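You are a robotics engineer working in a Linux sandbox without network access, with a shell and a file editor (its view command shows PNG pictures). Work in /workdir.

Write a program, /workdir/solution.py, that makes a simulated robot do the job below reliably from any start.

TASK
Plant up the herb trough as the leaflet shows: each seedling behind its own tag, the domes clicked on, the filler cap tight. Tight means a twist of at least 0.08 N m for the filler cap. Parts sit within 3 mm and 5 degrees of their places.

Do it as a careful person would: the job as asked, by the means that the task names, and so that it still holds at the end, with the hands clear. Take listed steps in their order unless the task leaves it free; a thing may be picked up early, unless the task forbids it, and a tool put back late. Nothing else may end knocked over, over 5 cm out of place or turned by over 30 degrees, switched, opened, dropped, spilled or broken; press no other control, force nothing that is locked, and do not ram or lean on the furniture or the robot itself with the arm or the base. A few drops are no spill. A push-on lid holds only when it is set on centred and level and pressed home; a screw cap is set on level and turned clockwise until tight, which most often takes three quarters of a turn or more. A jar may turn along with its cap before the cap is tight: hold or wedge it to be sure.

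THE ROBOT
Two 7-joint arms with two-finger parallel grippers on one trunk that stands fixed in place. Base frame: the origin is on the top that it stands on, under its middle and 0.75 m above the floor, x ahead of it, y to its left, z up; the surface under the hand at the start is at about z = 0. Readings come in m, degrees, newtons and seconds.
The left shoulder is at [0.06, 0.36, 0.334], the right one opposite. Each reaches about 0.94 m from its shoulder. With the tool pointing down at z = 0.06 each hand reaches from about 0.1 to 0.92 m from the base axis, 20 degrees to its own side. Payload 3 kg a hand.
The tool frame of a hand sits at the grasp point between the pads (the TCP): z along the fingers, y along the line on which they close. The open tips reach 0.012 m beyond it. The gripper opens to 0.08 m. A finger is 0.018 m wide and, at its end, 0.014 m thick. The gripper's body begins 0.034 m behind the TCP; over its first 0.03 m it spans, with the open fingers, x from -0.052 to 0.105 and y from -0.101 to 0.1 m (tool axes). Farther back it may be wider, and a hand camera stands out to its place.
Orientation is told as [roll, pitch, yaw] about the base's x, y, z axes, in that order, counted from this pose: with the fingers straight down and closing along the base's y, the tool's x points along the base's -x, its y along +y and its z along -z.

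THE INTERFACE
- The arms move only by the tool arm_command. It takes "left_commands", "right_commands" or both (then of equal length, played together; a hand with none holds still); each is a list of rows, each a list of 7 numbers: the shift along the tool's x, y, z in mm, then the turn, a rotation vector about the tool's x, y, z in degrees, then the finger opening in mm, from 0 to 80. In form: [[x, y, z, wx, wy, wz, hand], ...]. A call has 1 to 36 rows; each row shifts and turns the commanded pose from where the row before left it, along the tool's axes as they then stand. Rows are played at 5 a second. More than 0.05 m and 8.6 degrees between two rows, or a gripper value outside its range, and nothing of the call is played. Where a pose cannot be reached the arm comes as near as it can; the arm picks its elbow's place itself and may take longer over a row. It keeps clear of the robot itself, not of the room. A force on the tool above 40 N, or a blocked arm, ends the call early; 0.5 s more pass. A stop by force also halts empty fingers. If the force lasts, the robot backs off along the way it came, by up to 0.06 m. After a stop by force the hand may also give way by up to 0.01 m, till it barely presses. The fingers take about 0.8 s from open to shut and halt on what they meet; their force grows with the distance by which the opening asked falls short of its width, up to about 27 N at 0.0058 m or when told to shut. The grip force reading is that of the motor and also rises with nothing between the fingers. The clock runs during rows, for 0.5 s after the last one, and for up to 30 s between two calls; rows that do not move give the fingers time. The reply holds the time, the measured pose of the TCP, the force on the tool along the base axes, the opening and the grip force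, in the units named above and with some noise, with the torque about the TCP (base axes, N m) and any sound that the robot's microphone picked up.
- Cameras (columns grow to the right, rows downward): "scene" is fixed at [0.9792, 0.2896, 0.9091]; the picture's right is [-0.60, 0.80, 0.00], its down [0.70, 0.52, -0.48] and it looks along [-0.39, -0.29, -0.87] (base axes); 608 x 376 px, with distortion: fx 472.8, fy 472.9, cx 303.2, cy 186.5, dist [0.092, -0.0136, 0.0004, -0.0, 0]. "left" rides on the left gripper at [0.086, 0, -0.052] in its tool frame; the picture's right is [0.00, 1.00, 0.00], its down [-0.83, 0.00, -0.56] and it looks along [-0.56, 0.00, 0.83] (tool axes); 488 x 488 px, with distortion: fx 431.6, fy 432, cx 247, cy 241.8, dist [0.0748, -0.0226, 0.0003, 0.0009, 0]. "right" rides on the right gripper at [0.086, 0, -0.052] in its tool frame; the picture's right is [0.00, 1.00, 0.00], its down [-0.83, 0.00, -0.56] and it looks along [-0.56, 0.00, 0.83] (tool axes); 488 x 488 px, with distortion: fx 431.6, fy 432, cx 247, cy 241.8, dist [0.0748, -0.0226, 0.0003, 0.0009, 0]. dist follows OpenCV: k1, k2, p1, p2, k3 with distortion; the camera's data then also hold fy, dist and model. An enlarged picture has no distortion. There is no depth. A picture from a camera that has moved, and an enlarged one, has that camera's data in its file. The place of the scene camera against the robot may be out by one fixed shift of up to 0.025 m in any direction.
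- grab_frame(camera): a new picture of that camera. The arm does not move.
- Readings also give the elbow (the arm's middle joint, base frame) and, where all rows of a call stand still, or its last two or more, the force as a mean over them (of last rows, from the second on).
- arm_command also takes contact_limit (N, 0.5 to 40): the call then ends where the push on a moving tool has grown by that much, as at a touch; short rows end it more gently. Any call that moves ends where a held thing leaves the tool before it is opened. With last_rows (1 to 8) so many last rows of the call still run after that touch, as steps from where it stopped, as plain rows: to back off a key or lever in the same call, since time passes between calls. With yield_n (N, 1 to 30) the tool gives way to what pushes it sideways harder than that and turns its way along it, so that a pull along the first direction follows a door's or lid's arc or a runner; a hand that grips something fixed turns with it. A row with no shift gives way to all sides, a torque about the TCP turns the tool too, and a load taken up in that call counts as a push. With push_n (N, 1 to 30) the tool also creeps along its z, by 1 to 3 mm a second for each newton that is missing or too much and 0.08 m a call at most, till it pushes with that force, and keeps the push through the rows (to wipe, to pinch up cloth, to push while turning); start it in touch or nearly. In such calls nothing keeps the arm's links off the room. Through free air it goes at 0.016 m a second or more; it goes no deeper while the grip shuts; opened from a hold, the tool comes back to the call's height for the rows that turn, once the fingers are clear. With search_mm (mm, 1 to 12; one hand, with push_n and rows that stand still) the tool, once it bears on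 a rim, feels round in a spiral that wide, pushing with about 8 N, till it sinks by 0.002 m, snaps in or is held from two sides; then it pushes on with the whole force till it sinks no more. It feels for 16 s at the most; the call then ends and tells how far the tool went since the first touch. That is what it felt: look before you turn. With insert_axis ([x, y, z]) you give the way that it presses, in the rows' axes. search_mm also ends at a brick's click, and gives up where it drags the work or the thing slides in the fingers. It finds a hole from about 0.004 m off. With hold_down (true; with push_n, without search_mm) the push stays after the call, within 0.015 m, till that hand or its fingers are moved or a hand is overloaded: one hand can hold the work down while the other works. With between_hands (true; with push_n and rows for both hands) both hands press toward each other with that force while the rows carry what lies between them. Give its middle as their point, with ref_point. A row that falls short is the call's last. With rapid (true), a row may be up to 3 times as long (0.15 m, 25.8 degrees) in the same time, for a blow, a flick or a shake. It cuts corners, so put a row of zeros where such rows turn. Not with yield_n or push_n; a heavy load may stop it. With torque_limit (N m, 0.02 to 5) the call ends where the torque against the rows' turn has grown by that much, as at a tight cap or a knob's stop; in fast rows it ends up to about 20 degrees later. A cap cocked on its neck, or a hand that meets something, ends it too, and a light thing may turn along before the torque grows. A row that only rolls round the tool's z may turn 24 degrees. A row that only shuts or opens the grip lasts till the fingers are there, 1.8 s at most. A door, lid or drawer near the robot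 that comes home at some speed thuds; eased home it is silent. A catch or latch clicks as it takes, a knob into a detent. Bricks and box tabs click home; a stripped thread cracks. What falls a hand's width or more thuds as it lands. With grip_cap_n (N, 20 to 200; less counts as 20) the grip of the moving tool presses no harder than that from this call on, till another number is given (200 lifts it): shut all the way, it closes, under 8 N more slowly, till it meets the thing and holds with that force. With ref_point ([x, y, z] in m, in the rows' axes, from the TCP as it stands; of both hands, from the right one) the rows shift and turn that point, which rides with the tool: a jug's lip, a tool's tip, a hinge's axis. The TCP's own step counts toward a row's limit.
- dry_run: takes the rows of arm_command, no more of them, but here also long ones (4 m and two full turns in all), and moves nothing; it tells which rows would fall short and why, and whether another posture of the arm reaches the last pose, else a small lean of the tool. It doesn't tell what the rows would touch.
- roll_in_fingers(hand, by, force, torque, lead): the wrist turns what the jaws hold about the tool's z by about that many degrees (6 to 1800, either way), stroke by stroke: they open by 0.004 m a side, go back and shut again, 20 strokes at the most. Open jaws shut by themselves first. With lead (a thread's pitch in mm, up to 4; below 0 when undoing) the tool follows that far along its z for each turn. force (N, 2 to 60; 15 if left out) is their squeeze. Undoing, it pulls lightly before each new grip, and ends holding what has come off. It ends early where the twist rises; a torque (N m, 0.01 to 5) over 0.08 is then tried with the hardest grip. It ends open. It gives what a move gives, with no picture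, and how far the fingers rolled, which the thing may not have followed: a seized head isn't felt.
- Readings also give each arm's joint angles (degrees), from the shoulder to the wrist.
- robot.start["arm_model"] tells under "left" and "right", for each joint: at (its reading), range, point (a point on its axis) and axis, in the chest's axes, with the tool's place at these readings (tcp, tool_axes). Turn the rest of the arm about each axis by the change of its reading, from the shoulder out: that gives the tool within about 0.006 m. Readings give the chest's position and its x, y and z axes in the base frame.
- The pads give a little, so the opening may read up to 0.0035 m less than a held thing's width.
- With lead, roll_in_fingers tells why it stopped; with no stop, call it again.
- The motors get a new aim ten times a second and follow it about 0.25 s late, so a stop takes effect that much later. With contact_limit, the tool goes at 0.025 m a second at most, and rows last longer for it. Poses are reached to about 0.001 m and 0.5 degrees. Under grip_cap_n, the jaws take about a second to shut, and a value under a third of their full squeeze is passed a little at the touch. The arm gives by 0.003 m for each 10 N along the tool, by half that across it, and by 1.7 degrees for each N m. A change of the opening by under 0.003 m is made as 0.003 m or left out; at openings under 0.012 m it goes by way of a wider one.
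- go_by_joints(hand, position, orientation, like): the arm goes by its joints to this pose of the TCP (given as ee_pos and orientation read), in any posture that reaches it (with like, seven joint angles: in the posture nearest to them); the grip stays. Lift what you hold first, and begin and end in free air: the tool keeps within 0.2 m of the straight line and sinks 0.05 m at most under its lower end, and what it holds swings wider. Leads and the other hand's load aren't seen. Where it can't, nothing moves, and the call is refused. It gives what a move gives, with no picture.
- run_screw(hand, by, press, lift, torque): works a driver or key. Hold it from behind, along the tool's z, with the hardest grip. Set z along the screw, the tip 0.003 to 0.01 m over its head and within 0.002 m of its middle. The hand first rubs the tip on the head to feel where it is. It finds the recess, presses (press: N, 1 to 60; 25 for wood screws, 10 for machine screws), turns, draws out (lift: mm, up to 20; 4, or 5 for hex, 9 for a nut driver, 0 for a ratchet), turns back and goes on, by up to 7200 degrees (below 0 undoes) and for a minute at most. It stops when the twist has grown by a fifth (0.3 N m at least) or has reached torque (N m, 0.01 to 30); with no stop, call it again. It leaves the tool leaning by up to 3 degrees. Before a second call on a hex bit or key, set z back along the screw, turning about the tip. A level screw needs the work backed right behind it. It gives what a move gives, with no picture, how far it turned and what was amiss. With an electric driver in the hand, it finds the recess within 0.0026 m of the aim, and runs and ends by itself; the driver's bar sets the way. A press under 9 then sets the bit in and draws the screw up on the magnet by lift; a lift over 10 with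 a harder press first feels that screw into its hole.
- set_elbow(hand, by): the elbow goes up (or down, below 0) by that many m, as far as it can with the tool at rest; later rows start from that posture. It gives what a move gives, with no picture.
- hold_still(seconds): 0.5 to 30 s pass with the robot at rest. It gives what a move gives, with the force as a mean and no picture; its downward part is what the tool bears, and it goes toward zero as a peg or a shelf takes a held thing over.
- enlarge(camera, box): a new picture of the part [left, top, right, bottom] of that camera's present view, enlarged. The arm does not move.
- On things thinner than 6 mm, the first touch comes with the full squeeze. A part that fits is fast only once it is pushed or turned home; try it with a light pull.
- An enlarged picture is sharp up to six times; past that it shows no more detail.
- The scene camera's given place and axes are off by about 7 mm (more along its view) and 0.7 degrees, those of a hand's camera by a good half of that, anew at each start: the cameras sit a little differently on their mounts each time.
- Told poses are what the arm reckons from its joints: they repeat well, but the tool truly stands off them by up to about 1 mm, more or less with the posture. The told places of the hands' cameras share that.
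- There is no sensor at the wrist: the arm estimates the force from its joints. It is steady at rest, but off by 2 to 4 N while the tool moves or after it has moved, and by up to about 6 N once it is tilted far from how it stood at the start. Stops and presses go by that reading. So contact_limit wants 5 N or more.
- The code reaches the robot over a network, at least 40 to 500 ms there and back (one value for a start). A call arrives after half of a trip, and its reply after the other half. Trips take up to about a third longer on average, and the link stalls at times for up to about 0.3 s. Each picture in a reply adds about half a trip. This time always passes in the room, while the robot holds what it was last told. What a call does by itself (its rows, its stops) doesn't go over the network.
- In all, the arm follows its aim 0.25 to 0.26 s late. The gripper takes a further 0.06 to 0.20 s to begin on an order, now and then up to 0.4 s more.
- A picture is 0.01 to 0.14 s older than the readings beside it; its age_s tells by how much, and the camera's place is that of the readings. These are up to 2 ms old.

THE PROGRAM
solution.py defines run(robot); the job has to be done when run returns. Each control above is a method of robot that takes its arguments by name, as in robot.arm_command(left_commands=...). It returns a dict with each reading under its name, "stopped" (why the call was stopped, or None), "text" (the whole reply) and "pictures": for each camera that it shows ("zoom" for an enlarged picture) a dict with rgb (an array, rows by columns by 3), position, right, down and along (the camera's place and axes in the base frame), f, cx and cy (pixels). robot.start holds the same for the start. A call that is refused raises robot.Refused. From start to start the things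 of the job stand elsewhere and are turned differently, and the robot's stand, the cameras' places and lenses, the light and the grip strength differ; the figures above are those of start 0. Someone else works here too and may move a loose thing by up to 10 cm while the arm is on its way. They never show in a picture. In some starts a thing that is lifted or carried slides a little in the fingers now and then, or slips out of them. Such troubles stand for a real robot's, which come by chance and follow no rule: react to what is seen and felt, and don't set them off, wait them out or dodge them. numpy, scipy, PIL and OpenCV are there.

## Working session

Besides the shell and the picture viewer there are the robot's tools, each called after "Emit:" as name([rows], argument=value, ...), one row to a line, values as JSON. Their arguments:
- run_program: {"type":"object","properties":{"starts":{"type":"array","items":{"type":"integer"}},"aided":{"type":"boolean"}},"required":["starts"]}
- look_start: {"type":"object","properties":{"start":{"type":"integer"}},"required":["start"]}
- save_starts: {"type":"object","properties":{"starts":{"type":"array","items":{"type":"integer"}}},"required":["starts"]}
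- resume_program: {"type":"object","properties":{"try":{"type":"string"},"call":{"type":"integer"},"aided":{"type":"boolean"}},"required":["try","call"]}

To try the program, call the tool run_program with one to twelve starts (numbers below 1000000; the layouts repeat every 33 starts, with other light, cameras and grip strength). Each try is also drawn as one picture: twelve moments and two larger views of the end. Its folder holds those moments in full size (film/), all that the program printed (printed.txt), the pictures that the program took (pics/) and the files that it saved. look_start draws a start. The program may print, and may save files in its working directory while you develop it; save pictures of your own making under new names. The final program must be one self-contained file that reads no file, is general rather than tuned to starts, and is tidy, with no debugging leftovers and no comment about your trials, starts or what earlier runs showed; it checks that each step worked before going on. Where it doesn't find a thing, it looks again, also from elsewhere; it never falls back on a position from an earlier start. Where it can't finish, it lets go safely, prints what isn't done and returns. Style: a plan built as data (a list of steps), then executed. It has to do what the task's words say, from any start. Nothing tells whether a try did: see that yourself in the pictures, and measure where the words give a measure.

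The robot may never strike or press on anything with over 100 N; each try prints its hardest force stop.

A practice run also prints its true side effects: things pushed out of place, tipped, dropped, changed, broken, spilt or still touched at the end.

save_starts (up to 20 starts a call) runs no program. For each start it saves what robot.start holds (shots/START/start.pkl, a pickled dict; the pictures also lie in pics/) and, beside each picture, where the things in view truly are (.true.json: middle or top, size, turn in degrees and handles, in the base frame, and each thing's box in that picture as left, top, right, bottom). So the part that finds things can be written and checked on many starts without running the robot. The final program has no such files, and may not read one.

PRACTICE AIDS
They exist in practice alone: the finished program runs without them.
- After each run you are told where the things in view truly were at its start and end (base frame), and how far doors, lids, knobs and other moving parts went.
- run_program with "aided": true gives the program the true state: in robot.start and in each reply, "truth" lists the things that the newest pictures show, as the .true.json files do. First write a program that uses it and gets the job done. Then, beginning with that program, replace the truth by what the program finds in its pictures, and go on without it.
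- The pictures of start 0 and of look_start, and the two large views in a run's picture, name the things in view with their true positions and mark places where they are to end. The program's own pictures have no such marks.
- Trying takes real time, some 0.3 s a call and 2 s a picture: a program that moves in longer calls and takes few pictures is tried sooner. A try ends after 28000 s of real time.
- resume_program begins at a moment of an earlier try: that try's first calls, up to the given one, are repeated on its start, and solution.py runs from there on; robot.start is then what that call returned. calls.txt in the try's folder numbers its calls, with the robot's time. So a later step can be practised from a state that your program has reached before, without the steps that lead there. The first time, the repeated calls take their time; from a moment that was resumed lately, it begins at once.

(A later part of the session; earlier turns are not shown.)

View /workdir/runs/071_start475872/film.png

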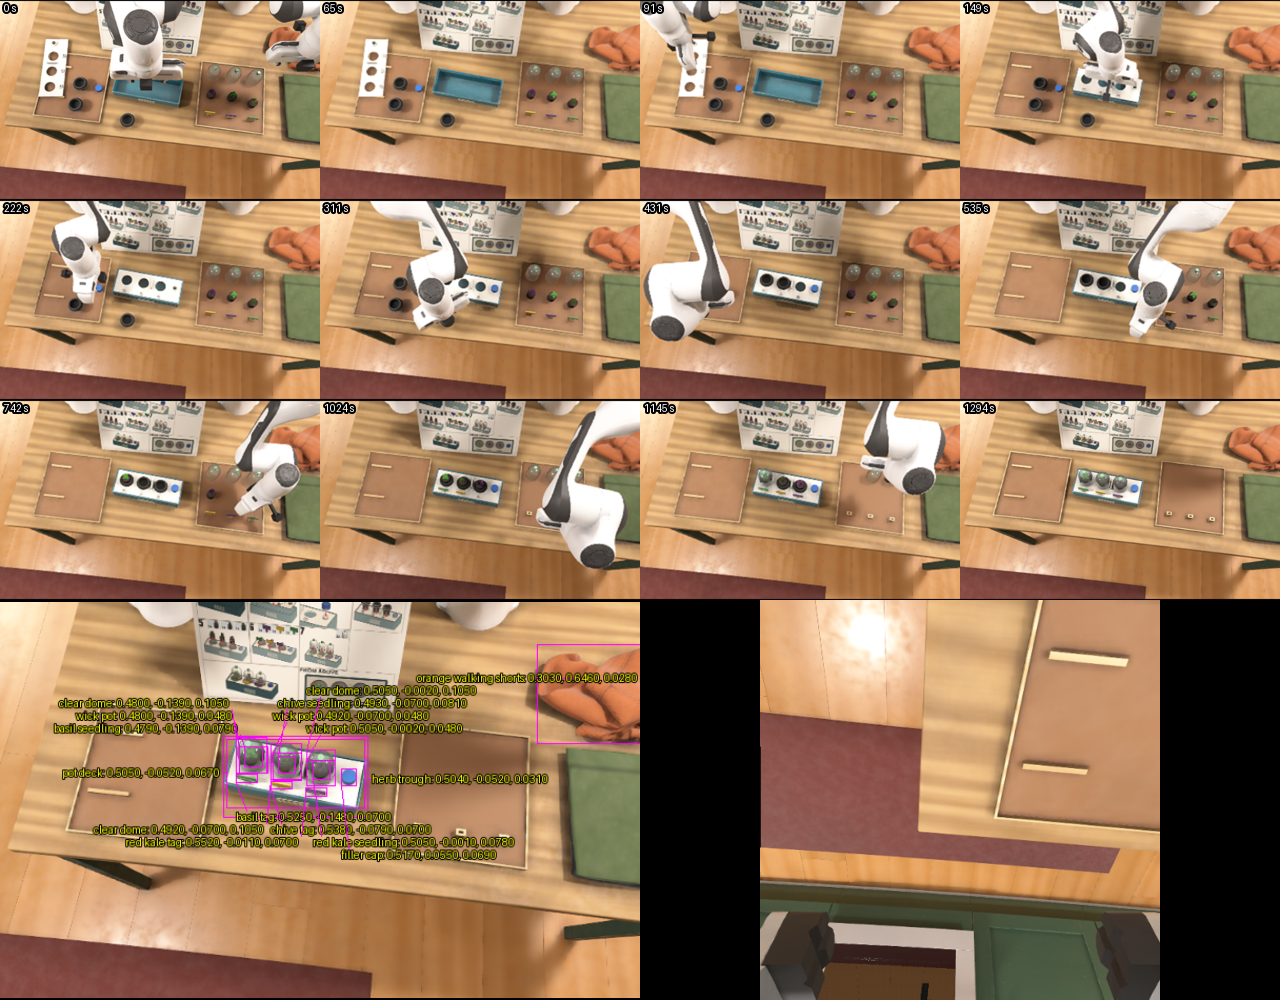

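Emit:
run_program(starts=[269967,876784,799834,947147,556721,386910,325444,628705,22166,275008,382933])

```text
start 269967: the program ran to its end; ended at 882 s after 404 calls; force stops 0; side effects: none; picture: runs/072_start269967/film.png
truly, at the start (base frame, m): herb trough middle [0.498, 0.043, 0.031], turned 94.0 degrees; pot deck middle [0.426, -0.356, 0.024], turned -8.0 degrees; wick pot middle [0.412, -0.21, 0.032], turned 176.0 degrees; basil seedling middle [0.489, 0.363, 0.036], turned 98.0 degrees; basil tag middle [0.556, 0.458, 0.025], turned 98.0 degrees; wick pot middle [0.524, -0.227, 0.032], turned 93.0 degrees; chive seedling middle [0.477, 0.447, 0.038], turned 98.0 degrees; chive tag middle [0.58, 0.289, 0.025], turned 98.0 degrees; wick pot middle [0.615, -0.151, 0.032], turned 95.0 degrees; red kale seedling middle [0.484, 0.285, 0.035], turned -11.0 degrees; red kale tag middle [0.568, 0.374, 0.025], turned 98.0 degrees; filler cap middle [0.52, -0.158, 0.013], turned 93.0 degrees; clear dome middle [0.406, 0.265, 0.047], turned 98.0 degrees; clear dome middle [0.395, 0.349, 0.047], turned 98.0 degrees; clear dome middle [0.383, 0.434, 0.047], turned 98.0 degrees; parts tray middle [0.479, 0.361, 0.012], turned 98.0 degrees
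truly, at the end (base frame, m): herb trough middle [0.498, 0.043, 0.031], turned 94.0 degrees; pot deck middle [0.499, 0.042, 0.067], turned 94.0 degrees; wick pot middle [0.492, 0.022, 0.048], turned -107.0 degrees; basil seedling middle [0.496, -0.047, 0.079], turned 41.0 degrees; basil tag middle [0.543, -0.045, 0.07], turned 94.0 degrees; wick pot middle [0.486, 0.091, 0.048], turned 105.0 degrees; chive seedling middle [0.492, 0.023, 0.081], turned 147.0 degrees; chive tag middle [0.538, 0.025, 0.07], turned 95.0 degrees; wick pot middle [0.496, -0.047, 0.048], turned 89.0 degrees; red kale seedling middle [0.486, 0.092, 0.078], turned 71.0 degrees; red kale tag middle [0.533, 0.094, 0.07], turned 94.0 degrees; filler cap middle [0.483, 0.149, 0.069], turned -46.0 degrees; clear dome middle [0.496, -0.047, 0.105], turned -33.0 degrees; clear dome middle [0.492, 0.022, 0.105], turned -31.0 degrees; clear dome middle [0.486, 0.091, 0.105], turned -5.0 degrees; folded shorts middle [0.434, 0.745, 0.024], turned 97.0 degrees
All done.

start 876784: the program ran to its end; ended at 865 s after 394 calls; force stops 0; side effects: none; picture: runs/072_start876784/film.png
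truly, at the start (base frame, m): herb trough middle [0.489, 0.003, 0.031], turned 93.0 degrees; pot deck middle [0.419, -0.397, 0.025], turned 4.0 degrees; wick pot middle [0.645, -0.035, 0.027], turned -175.0 degrees; basil seedling middle [0.527, 0.313, 0.036], turned 88.0 degrees; basil tag middle [0.61, 0.395, 0.025], turned 88.0 degrees; wick pot middle [0.514, -0.276, 0.032], turned 87.0 degrees; chive seedling middle [0.53, 0.398, 0.038], turned 88.0 degrees; chive tag middle [0.605, 0.226, 0.025], turned 88.0 degrees; wick pot middle [0.438, -0.199, 0.032], turned 66.0 degrees; red kale seedling middle [0.538, 0.245, 0.035], turned 142.0 degrees; red kale tag middle [0.607, 0.31, 0.025], turned 88.0 degrees; filler cap middle [0.518, -0.207, 0.013], turned 87.0 degrees; clear dome middle [0.43, 0.231, 0.047], turned 88.0 degrees; clear dome middle [0.432, 0.315, 0.047], turned 88.0 degrees; clear dome middle [0.435, 0.4, 0.047], turned 88.0 degrees; parts tray middle [0.517, 0.313, 0.012], turned 88.0 degrees
truly, at the end (base frame, m): herb trough middle [0.489, 0.003, 0.031], turned 93.0 degrees; pot deck middle [0.49, 0.004, 0.067], turned 93.0 degrees; wick pot middle [0.487, -0.087, 0.048], turned -152.0 degrees; basil seedling middle [0.486, -0.086, 0.079], turned 42.0 degrees; basil tag middle [0.533, -0.084, 0.07], turned 94.0 degrees; wick pot middle [0.478, 0.053, 0.048], turned 110.0 degrees; chive seedling middle [0.483, -0.016, 0.081], turned 145.0 degrees; chive tag middle [0.529, -0.014, 0.07], turned 94.0 degrees; wick pot middle [0.482, -0.017, 0.048], turned 84.0 degrees; red kale seedling middle [0.478, 0.054, 0.078], turned -133.0 degrees; red kale tag middle [0.525, 0.056, 0.07], turned 94.0 degrees; filler cap middle [0.475, 0.111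, 0.069], turned -121.0 degrees; clear dome middle [0.487, -0.087, 0.105], turned -16.0 degrees; clear dome middle [0.482, -0.017, 0.105], turned -25.0 degrees; clear dome middle [0.478, 0.053, 0.105], turned -6.0 degrees; folded shorts middle [0.508, 0.709, 0.024], turned 91.0 degrees
All done.

start 799834: the program ran to its end; ended at 896 s after 393 calls; force stops 0; side effects: none; picture: runs/072_start799834/film.png
truly, at the start (base frame, m): herb trough middle [0.551, -0.233, 0.031], turned 99.0 degrees; pot deck middle [0.54, -0.651, 0.025], turned -179.0 degrees; wick pot middle [0.665, -0.444, 0.032], turned 135.0 degrees; basil seedling middle [0.563, 0.082, 0.036], turned 88.0 degrees; basil tag middle [0.647, 0.163, 0.025], turned 88.0 degrees; wick pot middle [0.554, -0.509, 0.032], turned 88.0 degrees; chive seedling middle [0.567, 0.167, 0.038], turned 88.0 degrees; chive tag middle [0.639, -0.006, 0.025], turned 88.0 degrees; wick pot middle [0.438, -0.478, 0.032], turned 129.0 degrees; red kale seedling middle [0.559, -0.003, 0.035], turned 88.0 degrees; red kale tag middle [0.643, 0.078, 0.025], turned 88.0 degrees; filler cap middle [0.556, -0.44, 0.013], turned 88.0 degrees; clear dome middle [0.464, 0.001, 0.047], turned 88.0 degrees; clear dome middle [0.468, 0.086, 0.047], turned 88.0 degrees; clear dome middle [0.472, 0.171, 0.047], turned 88.0 degrees; parts tray middle [0.553, 0.082, 0.012], turned 88.0 degrees
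truly, at the end (base frame, m): herb trough middle [0.552, -0.233, 0.031], turned 99.0 degrees; pot deck middle [0.551, -0.234, 0.067], turned 99.0 degrees; wick pot middle [0.557, -0.324, 0.048], turned 153.0 degrees; basil seedling middle [0.557, -0.324, 0.079], turned -1.0 degrees; basil tag middle [0.603, -0.317, 0.07], turned 100.0 degrees; wick pot middle [0.535, -0.185, 0.048], turned 126.0 degrees; chive seedling middle [0.546, -0.254, 0.081], turned -31.0 degrees; chive tag middle [0.592, -0.247, 0.07], turned 99.0 degrees; wick pot middle [0.546, -0.255, 0.048], turned -159.0 degrees; red kale seedling middle [0.535, -0.186, 0.078], turned 26.0 degrees; red kale tag middle [0.581, -0.179, 0.07], turned 99.0 degrees; filler cap middle [0.527, -0.128, 0.069], turned -66.0 degrees; clear dome middle [0.557, -0.324, 0.105], turned 48.0 degrees; clear dome middle [0.546, -0.255, 0.105], turned 70.0 degrees; clear dome middle [0.535, -0.185, 0.105], turned 127.0 degrees; orange walking shorts middle [0.291, 0.445, 0.028], its own corners (two of the hem, then the upper outer ends) [[0.254, 0.469, 0.001], [0.259, 0.375, 0.001], [0.245, 0.362, 0.044], [0.227, 0.49, 0.011]], the middle of its top edge [0.279, 0.362, 0.051], 22% lying open
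All done.

start 947147: the program ran to its end; ended at 1019 s after 469 calls; force stops 0; side effects: none; picture: runs/072_start947147/film.png
truly, at the start (base frame, m): herb trough middle [0.508, -0.121, 0.031], turned 86.0 degrees; pot deck middle [0.515, -0.547, 0.025], turned -23.0 degrees; wick pot middle [0.649, -0.244, 0.027], turned 12.0 degrees; basil seedling middle [0.572, 0.188, 0.036], turned 89.0 degrees; basil tag middle [0.654, 0.271, 0.025], turned 89.0 degrees; wick pot middle [0.492, -0.404, 0.032], turned 83.0 degrees; chive seedling middle [0.574, 0.273, 0.038], turned 89.0 degrees; chive tag middle [0.65, 0.101, 0.025], turned 89.0 degrees; wick pot middle [0.403, -0.393, 0.032], turned 83.0 degrees; red kale seedling middle [0.57, 0.103, 0.035], turned 89.0 degrees; red kale tag middle [0.652, 0.186, 0.025], turned 89.0 degrees; filler cap middle [0.5, -0.335, 0.013], turned 83.0 degrees; clear dome middle [0.475, 0.105, 0.047], turned 89.0 degrees; clear dome middle [0.477, 0.19, 0.047], turned 89.0 degrees; clear dome middle [0.47, 0.295, 0.034], turned 46.0 degrees; parts tray middle [0.562, 0.188, 0.012], turned 89.0 degrees
truly, at the end (base frame, m): herb trough middle [0.508, -0.124, 0.031], turned 86.0 degrees; pot deck middle [0.506, -0.125, 0.067], turned 86.0 degrees; wick pot middle [0.491, -0.214, 0.048], turned 54.0 degrees; basil seedling middle [0.492, -0.213, 0.079], turned 68.0 degrees; basil tag middle [0.538, -0.217, 0.07], turned 86.0 degrees; wick pot middle [0.496, -0.144, 0.048], turned 136.0 degrees; chive seedling middle [0.496, -0.143, 0.081], turned -26.0 degrees; chive tag middle [0.543, -0.148, 0.07], turned 86.0 degrees; wick pot middle [0.501, -0.075, 0.048], turned 169.0 degrees; red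 kale seedling middle [0.501, -0.075, 0.078], turned 32.0 degrees; red kale tag middle [0.548, -0.078, 0.07], turned 87.0 degrees; filler cap middle [0.506, -0.017, 0.069], turned -76.0 degrees; clear dome middle [0.491, -0.214, 0.105], turned 35.0 degrees; clear dome middle [0.496, -0.144, 0.105], turned 69.0 degrees; clear dome middle [0.501, -0.075, 0.105], turned -144.0 degrees; orange walking shorts middle [0.307, 0.566, 0.028], its own corners (two of the hem, then the upper outer ends) [[0.272, 0.592, 0.001], [0.271, 0.498, 0.001], [0.256, 0.486, 0.044], [0.245, 0.614, 0.011]], the middle of its top edge [0.29, 0.484, 0.051], 22% lying open
pot: the pot is not where it was
All done.

start 556721: the program ran to its end; ended at 936 s after 434 calls; force stops 0; side effects: none; picture: runs/072_start556721/film.png
truly, at the start (base frame, m): herb trough middle [0.514, -0.075, 0.031], turned 81.0 degrees; pot deck middle [0.515, -0.453, 0.025], turned 169.0 degrees; wick pot middle [0.663, -0.336, 0.032], turned -56.0 degrees; basil seedling middle [0.595, 0.238, 0.036], turned 74.0 degrees; basil tag middle [0.695, 0.298, 0.025], turned 74.0 degrees; wick pot middle [0.535, -0.349, 0.032], turned 79.0 degrees; chive seedling middle [0.619, 0.32, 0.038], turned 74.0 degrees; chive tag middle [0.649, 0.135, 0.025], turned 74.0 degrees; wick pot middle [0.653, -0.087, 0.027], turned 12.0 degrees; red kale seedling middle [0.572, 0.157, 0.035], turned 74.0 degrees; red kale tag middle [0.672, 0.216, 0.025], turned 74.0 degrees; filler cap middle [0.548, -0.281, 0.013], turned 79.0 degrees; clear dome middle [0.473, 0.165, 0.034], turned -80.0 degrees; clear dome middle [0.504, 0.265, 0.047], turned 74.0 degrees; clear dome middle [0.527, 0.346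, 0.047], turned 74.0 degrees; parts tray middle [0.586, 0.241, 0.012], turned 74.0 degrees
truly, at the end (base frame, m): herb trough middle [0.514, -0.075, 0.031], turned 81.0 degrees; pot deck middle [0.514, -0.076, 0.067], turned 81.0 degrees; wick pot middle [0.513, -0.026, 0.048], turned 15.0 degrees; basil seedling middle [0.491, -0.163, 0.079], turned 57.0 degrees; basil tag middle [0.538, -0.171, 0.07], turned 82.0 degrees; wick pot middle [0.502, -0.095, 0.048], turned 101.0 degrees; chive seedling middle [0.503, -0.095, 0.081], turned 146.0 degrees; chive tag middle [0.549, -0.102, 0.07], turned 81.0 degrees; wick pot middle [0.492, -0.164, 0.048], turned 31.0 degrees; red kale seedling middle [0.513, -0.025, 0.078], turned 12.0 degrees; red kale tag middle [0.56, -0.033, 0.07], turned 81.0 degrees; filler cap middle [0.523, 0.032, 0.069], turned -129.0 degrees; clear dome middle [0.513, -0.026, 0.105], turned 129.0 degrees; clear dome middle [0.492, -0.164, 0.105], turned 42.0 degrees; clear dome middle [0.502, -0.095, 0.105], turned 57.0 degrees; orange walking shorts middle [0.353, 0.628, 0.028], its own corners (two of the hem, then the upper outer ends) [[0.319, 0.655, 0.001], [0.316, 0.561, 0.001], [0.3, 0.55, 0.044], [0.293, 0.678, 0.011]], the middle of its top edge [0.334, 0.547, 0.051], 22% lying open
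All done.

start 386910: the program ran to its end; ended at 961 s after 427 calls; force stops 0; side effects: none; picture: runs/072_start386910/film.png
truly, at the start (base frame, m): herb trough middle [0.518, -0.046, 0.031], turned 85.0 degrees; pot deck middle [0.49, -0.428, 0.025], turned 173.0 degrees; wick pot middle [0.64, -0.077, 0.027], turned -20.0 degrees; basil seedling middle [0.563, 0.25, 0.036], turned 81.0 degrees; basil tag middle [0.655, 0.322, 0.025], turned 81.0 degrees; wick pot middle [0.502, -0.322, 0.032], turned 83.0 degrees; chive seedling middle [0.576, 0.334, 0.038], turned 81.0 degrees; chive tag middle [0.629, 0.154, 0.025], turned 81.0 degrees; wick pot middle [0.294, -0.393, 0.027], turned -83.0 degrees; red kale seedling middle [0.55, 0.166, 0.035], turned 81.0 degrees; red kale tag middle [0.642, 0.238, 0.025], turned 81.0 degrees; filler cap middle [0.51, -0.254, 0.013], turned 83.0 degrees; clear dome middle [0.435, 0.189, 0.034], turned 124.0 degrees; clear dome middle [0.469, 0.264, 0.047], turned 81.0 degrees; clear dome middle [0.483, 0.348, 0.047], turned 81.0 degrees; parts tray middle [0.553, 0.251, 0.012], turned 81.0 degrees
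truly, at the end (base frame, m): herb trough middle [0.518, -0.046, 0.031], turned 85.0 degrees; pot deck middle [0.517, -0.046, 0.067], turned 85.0 degrees; wick pot middle [0.501, -0.135, 0.048], turned 21.0 degrees; basil seedling middle [0.501, -0.135, 0.079], turned 64.0 degrees; basil tag middle [0.547, -0.14, 0.07], turned 85.0 degrees; wick pot middle [0.507, -0.065, 0.048], turned 111.0 degrees; chive seedling middle [0.507, -0.064, 0.081], turned 150.0 degrees; chive tag middle [0.554, -0.07, 0.07], turned 84.0 degrees; wick pot middle [0.513, 0.004, 0.048], turned 30.0 degrees; red kale seedling middle [0.513, 0.004, 0.078], turned 76.0 degrees; red kale tag middle [0.56, -0.001, 0.07], turned 85.0 degrees; filler cap middle [0.52, 0.062, 0.069], turned -71.0 degrees; clear dome middle [0.513, 0.004, 0.105], turned -145.0 degrees; clear dome middle [0.501, -0.135, 0.105], turned 118.0 degrees; clear dome middle [0.507, -0.065, 0.105], turned -14.0 degrees; orange walking shorts middle [0.327, 0.646, 0.028], its own corners (two of the hem, then the upper outer ends) [[0.292, 0.673, 0.001], [0.29, 0.579, 0.001], [0.274, 0.567, 0.044], [0.266, 0.695, 0.011]], the middle of its top edge [0.308, 0.564, 0.051], 22% lying open
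All done.

start 325444: the program ran to its end; ended at 868 s after 422 calls; force stops 0; side effects: none; picture: runs/072_start325444/film.png
truly, at the start (base frame, m): herb trough middle [0.526, -0.014, 0.031], turned 81.0 degrees; pot deck middle [0.592, -0.412, 0.025], turned -178.0 degrees; wick pot middle [0.679, -0.023, 0.027], turned 31.0 degrees; basil seedling middle [0.54, 0.311, 0.036], turned 96.0 degrees; basil tag middle [0.611, 0.404, 0.025], turned 96.0 degrees; wick pot middle [0.547, -0.276, 0.032], turned 92.0 degrees; chive seedling middle [0.531, 0.395, 0.038], turned 96.0 degrees; chive tag middle [0.629, 0.235, 0.025], turned 96.0 degrees; wick pot middle [0.63, -0.252, 0.032], turned 20.0 degrees; red kale seedling middle [0.554, 0.219, 0.035], turned 58.0 degrees; red kale tag middle [0.62, 0.319, 0.025], turned 96.0 degrees; filler cap middle [0.545, -0.207, 0.013], turned 92.0 degrees; clear dome middle [0.445, 0.212, 0.034], turned 38.0 degrees; clear dome middle [0.446, 0.301, 0.047], turned 96.0 degrees; clear dome middle [0.437, 0.386, 0.047], turned 96.0 degrees; parts tray middle [0.53, 0.31, 0.012], turned 96.0 degrees
truly, at the end (base frame, m): herb trough middle [0.526, -0.014, 0.031], turned 81.0 degrees; pot deck middle [0.526, -0.015, 0.067], turned 81.0 degrees; wick pot middle [0.504, -0.102, 0.048], turned 10.0 degrees; basil seedling middle [0.504, -0.101, 0.079], turned 28.0 degrees; basil tag middle [0.55, -0.11, 0.07], turned 81.0 degrees; wick pot middle [0.525, 0.036, 0.048], turned 156.0 degrees; chive seedling middle [0.515, -0.033, 0.081], turned 148.0 degrees; chive tag middle [0.56, -0.04, 0.07], turned 82.0 degrees; wick pot middle [0.515, -0.033, 0.048], turned 26.0 degrees; red kale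 seedling middle [0.526, 0.036, 0.078], turned 39.0 degrees; red kale tag middle [0.571, 0.028, 0.07], turned 82.0 degrees; filler cap middle [0.535, 0.093, 0.069], turned -109.0 degrees; clear dome middle [0.525, 0.036, 0.105], turned 178.0 degrees; clear dome middle [0.504, -0.102, 0.105], turned 117.0 degrees; clear dome middle [0.515, -0.033, 0.105], turned 3.0 degrees; folded shorts middle [0.502, 0.703, 0.024], turned 93.0 degrees
All done.

start 628705: the program ran to its end; ended at 1274 s after 507 calls; force stops 0; side effects: none; picture: runs/072_start628705/film.png
truly, at the start (base frame, m): herb trough middle [0.525, -0.154, 0.031], turned 91.0 degrees; pot deck middle [0.409, -0.526, 0.025], turned -3.0 degrees; wick pot middle [0.638, -0.408, 0.032], turned 32.0 degrees; basil seedling middle [0.564, 0.151, 0.036], turned 91.0 degrees; basil tag middle [0.642, 0.238, 0.025], turned 91.0 degrees; wick pot middle [0.518, -0.436, 0.032], turned 84.0 degrees; chive seedling middle [0.549, 0.25, 0.038], turned 105.0 degrees; chive tag middle [0.646, 0.068, 0.025], turned 91.0 degrees; wick pot middle [0.433, -0.398, 0.032], turned -104.0 degrees; red kale seedling middle [0.566, 0.066, 0.035], turned 91.0 degrees; red kale tag middle [0.644, 0.153, 0.025], turned 91.0 degrees; filler cap middle [0.532, -0.359, 0.013], turned -117.0 degrees; clear dome middle [0.477, 0.051, 0.034], turned 166.0 degrees; clear dome middle [0.469, 0.149, 0.047], turned 91.0 degrees; clear dome middle [0.474, 0.251, 0.034], turned -9.0 degrees; herb trough leaflet middle [0.256, -0.124, 0.133], turned 89.0 degrees
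truly, at the end (base frame, m): herb trough middle [0.524, -0.154, 0.031], turned 91.0 degrees; pot deck middle [0.523, -0.154, 0.067], turned 91.0 degrees; wick pot middle [0.515, -0.175, 0.048], turned 59.0 degrees; basil seedling middle [0.516, -0.245, 0.079], turned 123.0 degrees; basil tag middle [0.564, -0.244, 0.07], turned 91.0 degrees; wick pot middle [0.514, -0.105, 0.048], turned 109.0 degrees; chive seedling middle [0.516, -0.175, 0.081], turned 127.0 degrees; chive tag middle [0.562, -0.174, 0.07], turned 91.0 degrees; wick pot middle [0.517, -0.245, 0.048], turned -49.0 degrees; red kale seedling middle [0.514, -0.104, 0.078], turned 133.0 degrees; red kale tag middle [0.561, -0.104, 0.07], turned 91.0 degrees; filler cap middle [0.513, -0.047, 0.069], turned 83.0 degrees; clear dome middle [0.515, -0.175, 0.105], turned 148.0 degrees; clear dome middle [0.517, -0.245, 0.105], turned 81.0 degrees; clear dome middle [0.514, -0.105, 0.105], turned 170.0 degrees; orange walking shorts middle [0.293, 0.542, 0.028], its own corners (two of the hem, then the upper outer ends) [[0.257, 0.567, 0.001], [0.26, 0.473, 0.001], [0.245, 0.46, 0.044], [0.23, 0.588, 0.011]], the middle of its top edge [0.279, 0.459, 0.051], 22% lying open
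All done.

start 22166: the program ran to its end; ended at 824 s after 402 calls; force stops 1, the hardest at 40 N; side effects: none; picture: runs/072_start22166/film.png
truly, at the start (base frame, m): herb trough middle [0.503, -0.065, 0.031], turned 97.0 degrees; pot deck middle [0.466, -0.524, 0.022], turned 25.0 degrees; wick pot middle [0.699, -0.204, 0.027], turned -81.0 degrees; basil seedling middle [0.554, 0.248, 0.036], turned 85.0 degrees; basil tag middle [0.641, 0.326, 0.025], turned 85.0 degrees; wick pot middle [0.483, -0.341, 0.032], turned 87.0 degrees; chive seedling middle [0.574, 0.343, 0.038], turned -173.0 degrees; chive tag middle [0.626, 0.157, 0.025], turned 85.0 degrees; wick pot middle [0.565, -0.316, 0.032], turned -168.0 degrees; red kale seedling middle [0.547, 0.164, 0.035], turned 85.0 degrees; red kale tag middle [0.634, 0.241, 0.025], turned 85.0 degrees; filler cap middle [0.487, -0.272, 0.013], turned 87.0 degrees; clear dome middle [0.452, 0.172, 0.047], turned 85.0 degrees; clear dome middle [0.459, 0.257, 0.047], turned 85.0 degrees; clear dome middle [0.467, 0.341, 0.047], turned 85.0 degrees; parts tray middle [0.544, 0.249, 0.012], turned 85.0 degrees
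truly, at the end (base frame, m): herb trough middle [0.504, -0.065, 0.031], turned 97.0 degrees; pot deck middle [0.503, -0.065, 0.067], turned 97.0 degrees; wick pot middle [0.507, -0.155, 0.048], turned -55.0 degrees; basil seedling middle [0.507, -0.154, 0.079], turned 59.0 degrees; basil tag middle [0.552, -0.15, 0.07], turned 97.0 degrees; wick pot middle [0.489, -0.016, 0.048], turned 143.0 degrees; chive seedling middle [0.497, -0.084, 0.081], turned -110.0 degrees; chive tag middle [0.544, -0.08, 0.07], turned 98.0 degrees; wick pot middle [0.497, -0.085, 0.048], turned -146.0 degrees; red kale seedling middle [0.489, -0.015, 0.078], turned 162.0 degrees; red kale tag middle [0.535, -0.011, 0.07], turned 97.0 degrees; filler cap middle [0.482, 0.041, 0.069], turned -119.0 degrees; clear dome middle [0.507, -0.155, 0.105], turned 70.0 degrees; clear dome middle [0.497, -0.085, 0.105], turned 105.0 degrees; clear dome middle [0.489, -0.016, 0.105], turned -2.0 degrees; orange walking shorts middle [0.313, 0.624, 0.028], its own corners (two of the hem, then the upper outer ends) [[0.278, 0.651, 0.001], [0.278, 0.556, 0.001], [0.263, 0.544, 0.044], [0.252, 0.672, 0.011]], the middle of its top edge [0.297, 0.542, 0.051], 22% lying open
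All done.

start 275008: the program ran to its end; ended at 1014 s after 443 calls; force stops 0; side effects: none; picture: runs/072_start275008/film.png
truly, at the start (base frame, m): herb trough middle [0.522, -0.03, 0.031], turned 85.0 degrees; pot deck middle [0.458, -0.463, 0.024], turned 151.0 degrees; wick pot middle [0.618, -0.264, 0.032], turned -73.0 degrees; basil seedling middle [0.537, 0.271, 0.036], turned 88.0 degrees; basil tag middle [0.621, 0.353, 0.025], turned 88.0 degrees; wick pot middle [0.529, -0.306, 0.032], turned 90.0 degrees; chive seedling middle [0.553, 0.358, 0.038], turned -74.0 degrees; chive tag middle [0.614, 0.183, 0.025], turned 88.0 degrees; wick pot middle [0.452, -0.229, 0.032], turned 89.0 degrees; red kale seedling middle [0.553, 0.17, 0.035], turned -131.0 degrees; red kale tag middle [0.617, 0.268, 0.025], turned 88.0 degrees; filler cap middle [0.529, -0.237, 0.013], turned 90.0 degrees; clear dome middle [0.434, 0.188, 0.034], turned 135.0 degrees; clear dome middle [0.442, 0.275, 0.047], turned 88.0 degrees; clear dome middle [0.446, 0.36, 0.047], turned 88.0 degrees; parts tray middle [0.529, -0.342, 0.007], turned 90.0 degrees
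truly, at the end (base frame, m): herb trough middle [0.521, -0.03, 0.031], turned 85.0 degrees; pot deck middle [0.521, -0.03, 0.067], turned 85.0 degrees; wick pot middle [0.51, -0.049, 0.048], turned -80.0 degrees; basil seedling middle [0.505, -0.119, 0.079], turned 38.0 degrees; basil tag middle [0.552, -0.123, 0.07], turned 86.0 degrees; wick pot middle [0.516, 0.021, 0.048], turned 109.0 degrees; chive seedling middle [0.511, -0.049, 0.081], turned -13.0 degrees; chive tag middle [0.557, -0.053, 0.07], turned 86.0 degrees; wick pot middle [0.505, -0.119, 0.048], turned 107.0 degrees; red kale seedling middle [0.516, 0.022, 0.078], turned -93.0 degrees; red kale tag middle [0.563, 0.017, 0.07], turned 86.0 degrees; filler cap middle [0.522, 0.078, 0.069], turned -120.0 degrees; clear dome middle [0.516, 0.021, 0.105], turned 161.0 degrees; clear dome middle [0.505, -0.119, 0.105], turned 137.0 degrees; clear dome middle [0.51, -0.049, 0.105], turned -5.0 degrees; orange walking shorts middle [0.265, 0.644, 0.028], its own corners (two of the hem, then the upper outer ends) [[0.229, 0.668, 0.001], [0.235, 0.573, 0.001], [0.221, 0.561, 0.044], [0.201, 0.688, 0.011]], the middle of its top edge [0.255, 0.561, 0.051], 22% lying open
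All done.

start 382933: the program ran to its end; ended at 770 s after 391 calls; force stops 0; side effects: none; picture: runs/072_start382933/film.png
truly, at the start (base frame, m): herb trough middle [0.511, -0.012, 0.031], turned 94.0 degrees; pot deck middle [0.495, -0.427, 0.025], turned 17.0 degrees; wick pot middle [0.666, -0.019, 0.027], turned -61.0 degrees; basil seedling middle [0.539, 0.303, 0.036], turned 81.0 degrees; basil tag middle [0.632, 0.374, 0.025], turned 81.0 degrees; wick pot middle [0.535, -0.285, 0.032], turned 95.0 degrees; chive seedling middle [0.546, 0.395, 0.038], turned -113.0 degrees; chive tag middle [0.605, 0.206, 0.025], turned 81.0 degrees; wick pot middle [0.449, -0.279, 0.032], turned 68.0 degrees; red kale seedling middle [0.526, 0.219, 0.035], turned 81.0 degrees; red kale tag middle [0.618, 0.29, 0.025], turned 81.0 degrees; filler cap middle [0.529, -0.217, 0.013], turned 95.0 degrees; clear dome middle [0.432, 0.234, 0.047], turned 81.0 degrees; clear dome middle [0.445, 0.318, 0.047], turned 81.0 degrees; clear dome middle [0.459, 0.402, 0.047], turned 81.0 degrees; parts tray middle [0.529, 0.304, 0.012], turned 81.0 degrees
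truly, at the end (base frame, m): herb trough middle [0.511, -0.012, 0.031], turned 94.0 degrees; pot deck middle [0.51, -0.011, 0.067], turned 94.0 degrees; wick pot middle [0.509, -0.101, 0.048], turned -30.0 degrees; basil seedling middle [0.509, -0.101, 0.079], turned 27.0 degrees; basil tag middle [0.555, -0.099, 0.07], turned 94.0 degrees; wick pot middle [0.498, 0.038, 0.048], turned 108.0 degrees; chive seedling middle [0.503, -0.032, 0.081], turned -60.0 degrees; chive tag middle [0.55, -0.029, 0.07], turned 94.0 degrees; wick pot middle [0.503, -0.031, 0.048], turned 133.0 degrees; red kale seedling middle [0.497, 0.038, 0.078], turned 40.0 degrees; red kale tag middle [0.544, 0.041, 0.07], turned 94.0 degrees; filler cap middle [0.494, 0.096, 0.069], turned -67.0 degrees; clear dome middle [0.509, -0.101, 0.105], turned 111.0 degrees; clear dome middle [0.503, -0.031, 0.105], turned -24.0 degrees; clear dome middle [0.498, 0.038, 0.105], turned -9.0 degrees; orange walking shorts middle [0.259, 0.672, 0.028], its own corners (two of the hem, then the upper outer ends) [[0.222, 0.696, 0.001], [0.229, 0.602, 0.001], [0.215, 0.589, 0.044], [0.194, 0.715, 0.011]], the middle of its top edge [0.249, 0.589, 0.051], 22% lying open
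All done.
```

```bash
cd /workdir && cat runs/072_start22166/printed.txt; head -5 runs/072_start22166/calls.txt; grep -v -E "arm_command$|grab_frame$|dry_run$" runs/072_start22166/calls.txt | head -20; cat src/d_arm.py; cat fm.py res.sh
```

```text
All done.
1 2.8 s arm_command
2 6.4 s arm_command
3 6.5 s grab_frame
4 9.5 s arm_command
5 9.6 s grab_frame
11 21.7 s go_by_joints
37 113.8 s go_by_joints
58 154.1 s go_by_joints
61 162.0 s go_by_joints
69 187.9 s go_by_joints
90 268.5 s roll_in_fingers
161 385.6 s go_by_joints
187 424.4 s go_by_joints
329 692.9 s go_by_joints


# ---------------------------------------------------------------- arms

WRIST_MIDDLE = {"left": -45.0, "right": 45.0}
WRIST_SWING = 150.0
UPPER_ARM, FOREARM = 326.6, 392.8
STRETCH = (235.0, 712.0)  # least and greatest distance from the shoulder to the wrist
TALL = 170.0  # things above this height may get in the way of the forearm
GIVE = 0.45  # mm that the arm gives for each newton along the tool
BODY = ([(-23, -104, -110), (23, 104, -32)], [(-54, -20, -110), (-23, 20, -43)],
        [(23, -23, -110), (113, 23, -46)], [(84, -23, -46), (107, 23, -38)],
        [(-65, -65, -290), (65, 65, -110)])  # boxes round the gripper, the camera and the wrist
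BODY_CORNERS = np.vstack([box(*np.transpose(each)) for each in BODY])


def finger_points(width, side, margin):
    y = np.array([-margin, 14 + margin, 25 + margin]) + width / 2
    return np.vstack([box((-9 - margin, 9 + margin), side * y[:2], (12 + margin,)),
                      box((-11 - margin, 11 + margin), side * y[::2], (-22, -34))])


def hand_boxes(width):
    """Low and high corners of boxes round the fingers and the hand's body (tool frame)."""
    y = width / 2
    fingers = [np.sort([(-9, side * y, top), (9, side * (y + thick), bottom)], axis=0)
               for side in (-1, 1) for thick, top, bottom in ((14, 12, -6), (19, -6, -14),
                                                              (25, -14, -34))]
    return [*fingers, *BODY]


def clearance(pose, boxes, obstacles):
    """Least distance from these boxes of a hand at that pose to the obstacles, up to 30 mm."""
    boxes, points = np.array(boxes)[..., None], carry(inv(pose), obstacles).T.copy()
    near = (points > boxes.min(axis=(0, 1)) - 30) & (points < boxes.max(axis=(0, 1)) + 30)
    points = points.compress(near.all(axis=0), axis=1)
    gaps = (np.maximum(low - points, points - high) for low, high in boxes)
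    return min((norm(gap.clip(0, None), axis=0) + gap.max(axis=0).clip(None, 0)).min(initial=30.0)
               for gap in gaps)


class Arm:
    """One arm with its gripper and camera."""

    def __init__(self, robot, side):
        self.robot, self.side = robot, side
        self.load, self.grasp = None, None  # the held thing, and its pose in the tool frame
        self.hold, self.origin = None, None  # how it is held, and where it may be put back
        self.read(robot.start)
        self.opening = 80.0
        self.shoulder = 1000 * np.add(robot.start["chest position"],
                                      robot.start["arm_model"][side]["point"][0])
        self.rest = shift(400, 1.55 * self.shoulder[1], 360) @ DOWN
        self.mount = inv(self.pose) @ camera_pose(robot.start["pictures"][side])
        self.trim = None  # how the camera truly sits against its told place

    def arrive(self, pose):
        self.pose = pose
        if self.load:
            self.load.pose = pose @ self.grasp

    def read(self, reply):
        roll, pitch, yaw = reply[self.side + "_orientation"]
        self.arrive(shift(*(1000 * np.array(reply[self.side + "_ee_pos"])))
                    @ turn(z=yaw) @ turn(y=pitch) @ turn(x=roll) @ DOWN)
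        self.joints = np.array(reply[self.side + "_joint angles"])
        self.force = np.array(reply[self.side + "_contact_force"])
        self.width = 1000 * reply[self.side + "_grip_width"]
        self.stopped = reply["stopped"] or ""
        self.text = reply["text"]

    def fingers(self, margin):
        return [Solid(carry(self.pose, finger_points(self.width, side, margin)))
                for side in (-1, 1)]

    def look(self, *other_fingers):
        picture = self.robot.grab_frame(camera=self.side)["pictures"][self.side]
        self.arrive(camera_pose(picture) @ inv(self.mount))
        margin, trim = (7.0, np.eye(4)) if self.trim is None else (0.7, self.trim)
        return View(picture, trim, [*self.fingers(margin), *other_fingers])

    def above(self, pose):
        return self.pose[2, 3] - pose[2, 3]

    def azimuth(self, pose):
        return heading(pose[:3, 3] - self.shoulder)

    def facing(self, place, yaw, pitch, distance):
        """The tool pose from which the camera looks at that place."""
        tool = turn(z=yaw) @ turn(y=pitch) @ DOWN
        return shift(*(place[:3, 3] - carry(tool @ self.mount, [0, 0, distance]))) @ tool

    def wrist(self, pose):
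        """Where the wrist's middle joint is."""
        axis, homeward = pose[:3, 2], (self.shoulder - pose[:3, 3]) * (1, 1, 0)
        aside = homeward - (homeward @ axis) * axis
        return carry(pose, [0, 0, -207]) + 88 * aside / norm(aside)

    def elbow_room(self, pose, obstacles):
        """Least distance from the arm's middle line, elbow up, to tall things, up to 190 mm."""
        wrist = self.wrist(pose)
        way = wrist - self.shoulder
        along = way * (UPPER_ARM ** 2 - FOREARM ** 2 + way @ way) / (2 * way @ way)
        up = np.cross(np.cross(way, (0, 0, 1)), way)
        rise = np.sqrt(max(UPPER_ARM ** 2 - along @ along, 0))
        elbow = self.shoulder + along + rise * up / norm(up)
        line = np.vstack([np.linspace(self.shoulder, elbow, 8)[3:], np.linspace(elbow, wrist, 10)])
        return cdist(line, obstacles[obstacles[:, 2] > TALL]).min(initial=190.0)

    def wrist_turn(self, pose):
        """Roughly how far the last joint stands from the middle of its range."""
        return wrapped(yaw_of(pose @ DOWN) - self.azimuth(pose) - WRIST_MIDDLE[self.side])

    def strain(self, pose):
        """0 for a pose that is easy to reach, 1 or more at the arm's limits."""
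        to_shoulder = self.shoulder - carry(pose, [0, 0, -207])
        along = to_shoulder @ pose[:3, 2]
        stretch = np.hypot(along, norm(to_shoulder - along * pose[:3, 2]) - 88)
        return max(abs(2 * (stretch - STRETCH[0]) / np.ptp(STRETCH) - 1) ** 4,
                   (self.wrist_turn(pose) / WRIST_SWING) ** 2)

    def between(self, start, goal, step, ease=False):
        """Poses on the way to the goal, turning the way round that the wrist allows."""
        leans = [lean_and_yaw(pose @ DOWN)[0] for pose in (start, goal)]
        yaws = [self.wrist_turn(pose) + self.azimuth(pose) + WRIST_MIDDLE[self.side]
                for pose in (start, goal)]
        way = goal[:3, 3] - start[:3, 3]
        angle = abs(yaws[1] - yaws[0]) + norm(leans[1] - leans[0])
        rows = max(norm(way) / step, angle / min(8.0, step), 1e-3)
        shares = np.linspace(0, 1, int(np.ceil(rows * (np.pi / 2 if ease else 1))) + 1)[1:]
        if ease:
            shares = (1 - np.cos(np.pi * shares)) / 2
        return [shift(*(start[:3, 3] + s * way)) @ turn(*(leans[0] + s * (leans[1] - leans[0])))
                @ turn(z=yaws[0] + s * (yaws[1] - yaws[0])) @ DOWN for s in shares]

    def route(self, goals, step, ease=False):
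        """Poses through the goals, ending on the arm's raster of whole mm and half degrees."""
        way, angles = (goals[-1] - self.pose)[:3, 3], turn_of(goals[-1] @ inv(self.pose))
        whole = np.r_[way.round(), (2 * angles).round() / 2]
        poses = [self.pose]
        for goal in [*goals[:-1], nudged(self.pose, whole)]:
            poses += self.between(poses[-1], goal, step, ease)
        return poses[1:]

    def commands(self, start, poses):
        steps = [inv(a) @ b for a, b in zip([start, *poses], poses)]
        rows = [np.r_[step[:3, 3], turn_of(step), self.opening].tolist() for step in steps]
        return {self.side + "_commands": rows}

    def can_reach(self, *goals):
        poses = [self.pose]
        for goal in goals:
            poses += self.between(poses[-1], goal, 40.0)[::-3][::-1]
        return "fall short" not in self.robot.dry_run(**self.commands(self.pose, poses[1:]))["text"]

    def play(self, poses, **options):
        """Goes through these poses, until something stops the arm."""
        poses = [self.pose, *poses]
        for first in range(0, len(poses) - 1, 36):
            commands = self.commands(poses[first], poses[first + 1:first + 37])
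            self.read(self.robot.arm_command(**commands, **options))
            if self.stopped:
                break

    def move(self, *goals):
        """Moves through free air."""
        for _ in range(2):
            route = self.route(goals, 30.0 if self.load else 45.0, ease=True)
            self.play(route + route[-1:])
            goals, off = goals[-1:], inv(self.pose) @ goals[-1]
            if self.stopped or norm(off[:3, 3]) > 20 or norm(turn_of(off)) > 6:
                raise Trouble(self.stopped or f"the {self.side} hand fell short of its goal")
            if norm(off[:3, 3]) < 5 and norm(turn_of(off)) < 2:
                break

    def untwist(self, obstacles):
        """Brings a wandering elbow back up, if there is room for the tool to dip meanwhile."""
        base, shoulder, twist, *rest = map(float, self.joints)
        dips = [shift(z=-drop) @ self.pose for drop in span(0, twist ** 2 / 90, 25)]
        if abs(twist) > 25 and all(
                dip[2, 3] > 80 and clearance(dip, hand_boxes(80), obstacles) > 20 for dip in dips):
            angles = Rotation.from_matrix((self.pose @ DOWN)[:3, :3]).as_euler("xyz", degrees=True)
            with suppress(self.robot.Refused):
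                self.read(self.robot.go_by_joints(
                    hand=self.side, position=(self.pose[:3, 3] / 1000).tolist(),
                    orientation=angles.tolist(), like=[base + twist, shoulder, 0.0, *rest]))

    def lower(self, goal, step, limit):
        """Moves slowly, and tells whether a push of so many newtons ended the move."""
        self.play(self.route([goal], step), contact_limit=limit)
        return bool(self.stopped)

    def jiggle(self, reach, swing, force):
        """Presses lightly while circling and twisting a little, so that a part finds its way in."""
        shares = np.linspace(0, 1, 36)
        sizes = np.minimum(1.3 * shares, 5 * (1 - shares))
        self.play([self.pose @ shift(size * reach * np.cos(angle), size * reach * np.sin(angle))
                   @ turn(z=size * swing * np.sin(0.6 * angle))
                   for size, angle in zip(sizes, 7 * np.pi * shares)], push_n=force)

    def roll(self, **options):
        """Turns what is held in the fingers, and gives the angle."""
        reply = self.robot.roll_in_fingers(hand=self.side, **options)
        self.read(reply)
        self.opening = min(self.width, 80.0)
        return reply.get("fingers rolled", 0.0)

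    def grip(self, opening):
        self.opening = float(opening)
        self.play([self.pose] * 3)
        if self.stopped:
            self.play([self.pose] * 3)

    def pinch(self, width):
        """Closes lightly on a soft thing of that width.

        The jaws squeeze hard if asked for much less than the width, and make small changes only
        by chance, so they are asked for a little less again and again until they bear on it.
        """
        for less in np.linspace(0.85, 2.8, 13):
            for self.opening in (width + 3.0, float(width - less)):
                self.play([self.pose])
            if width - 4.5 < self.width < width - 1.95:
                self.grip(self.width + 0.6)
                if width - 4.5 < self.width < width - 1.85:
                    break
"""fm.py run start t0 t1 : pictures of a plain run between two robot times"""
import sys,glob,cv2,re
from mont import mont
d=f'runs/{int(sys.argv[1]):03d}_start{sys.argv[2]}';fs=sorted(f for f in glob.glob(d+'/pics/*.png') if '/000_' not in f)
g=[l.split() for l in open(d+'/calls.txt') if 'grab_frame' in l];print(len(fs),len(g));ims=[]
for f,(n,t,*_) in zip(fs,g):
    if any(float(a)<=float(t)<=float(b) for a,b in zip(sys.argv[3::2],sys.argv[4::2])):
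        im=cv2.resize(cv2.imread(f)[...,::-1],(220,220),interpolation=cv2.INTER_AREA);cv2.putText(im,f'{n} {t}s',(3,14),0,.5,(255,255,0),1);ims.append(im)
mont(ims,8,'v/a.png')
#!/bin/sh
# res.sh run start step [stop] [extra.py]: dev build that resumes at that step
cd /workdir; d=$(ls -d runs/$(printf %03d $1)_start$2)
./build.sh dev $5
python - <<PY
import base64
b=open('$d/state$3.pkl','rb').read()
open('solution.py','a').write(f"import base64\n_D['blob']=base64.b64decode({base64.b64encode(b)!r})\n_D['stop']=${4:-99}\n")
PY
echo $d; grep "^STEP $3 " $d/log.txt
```

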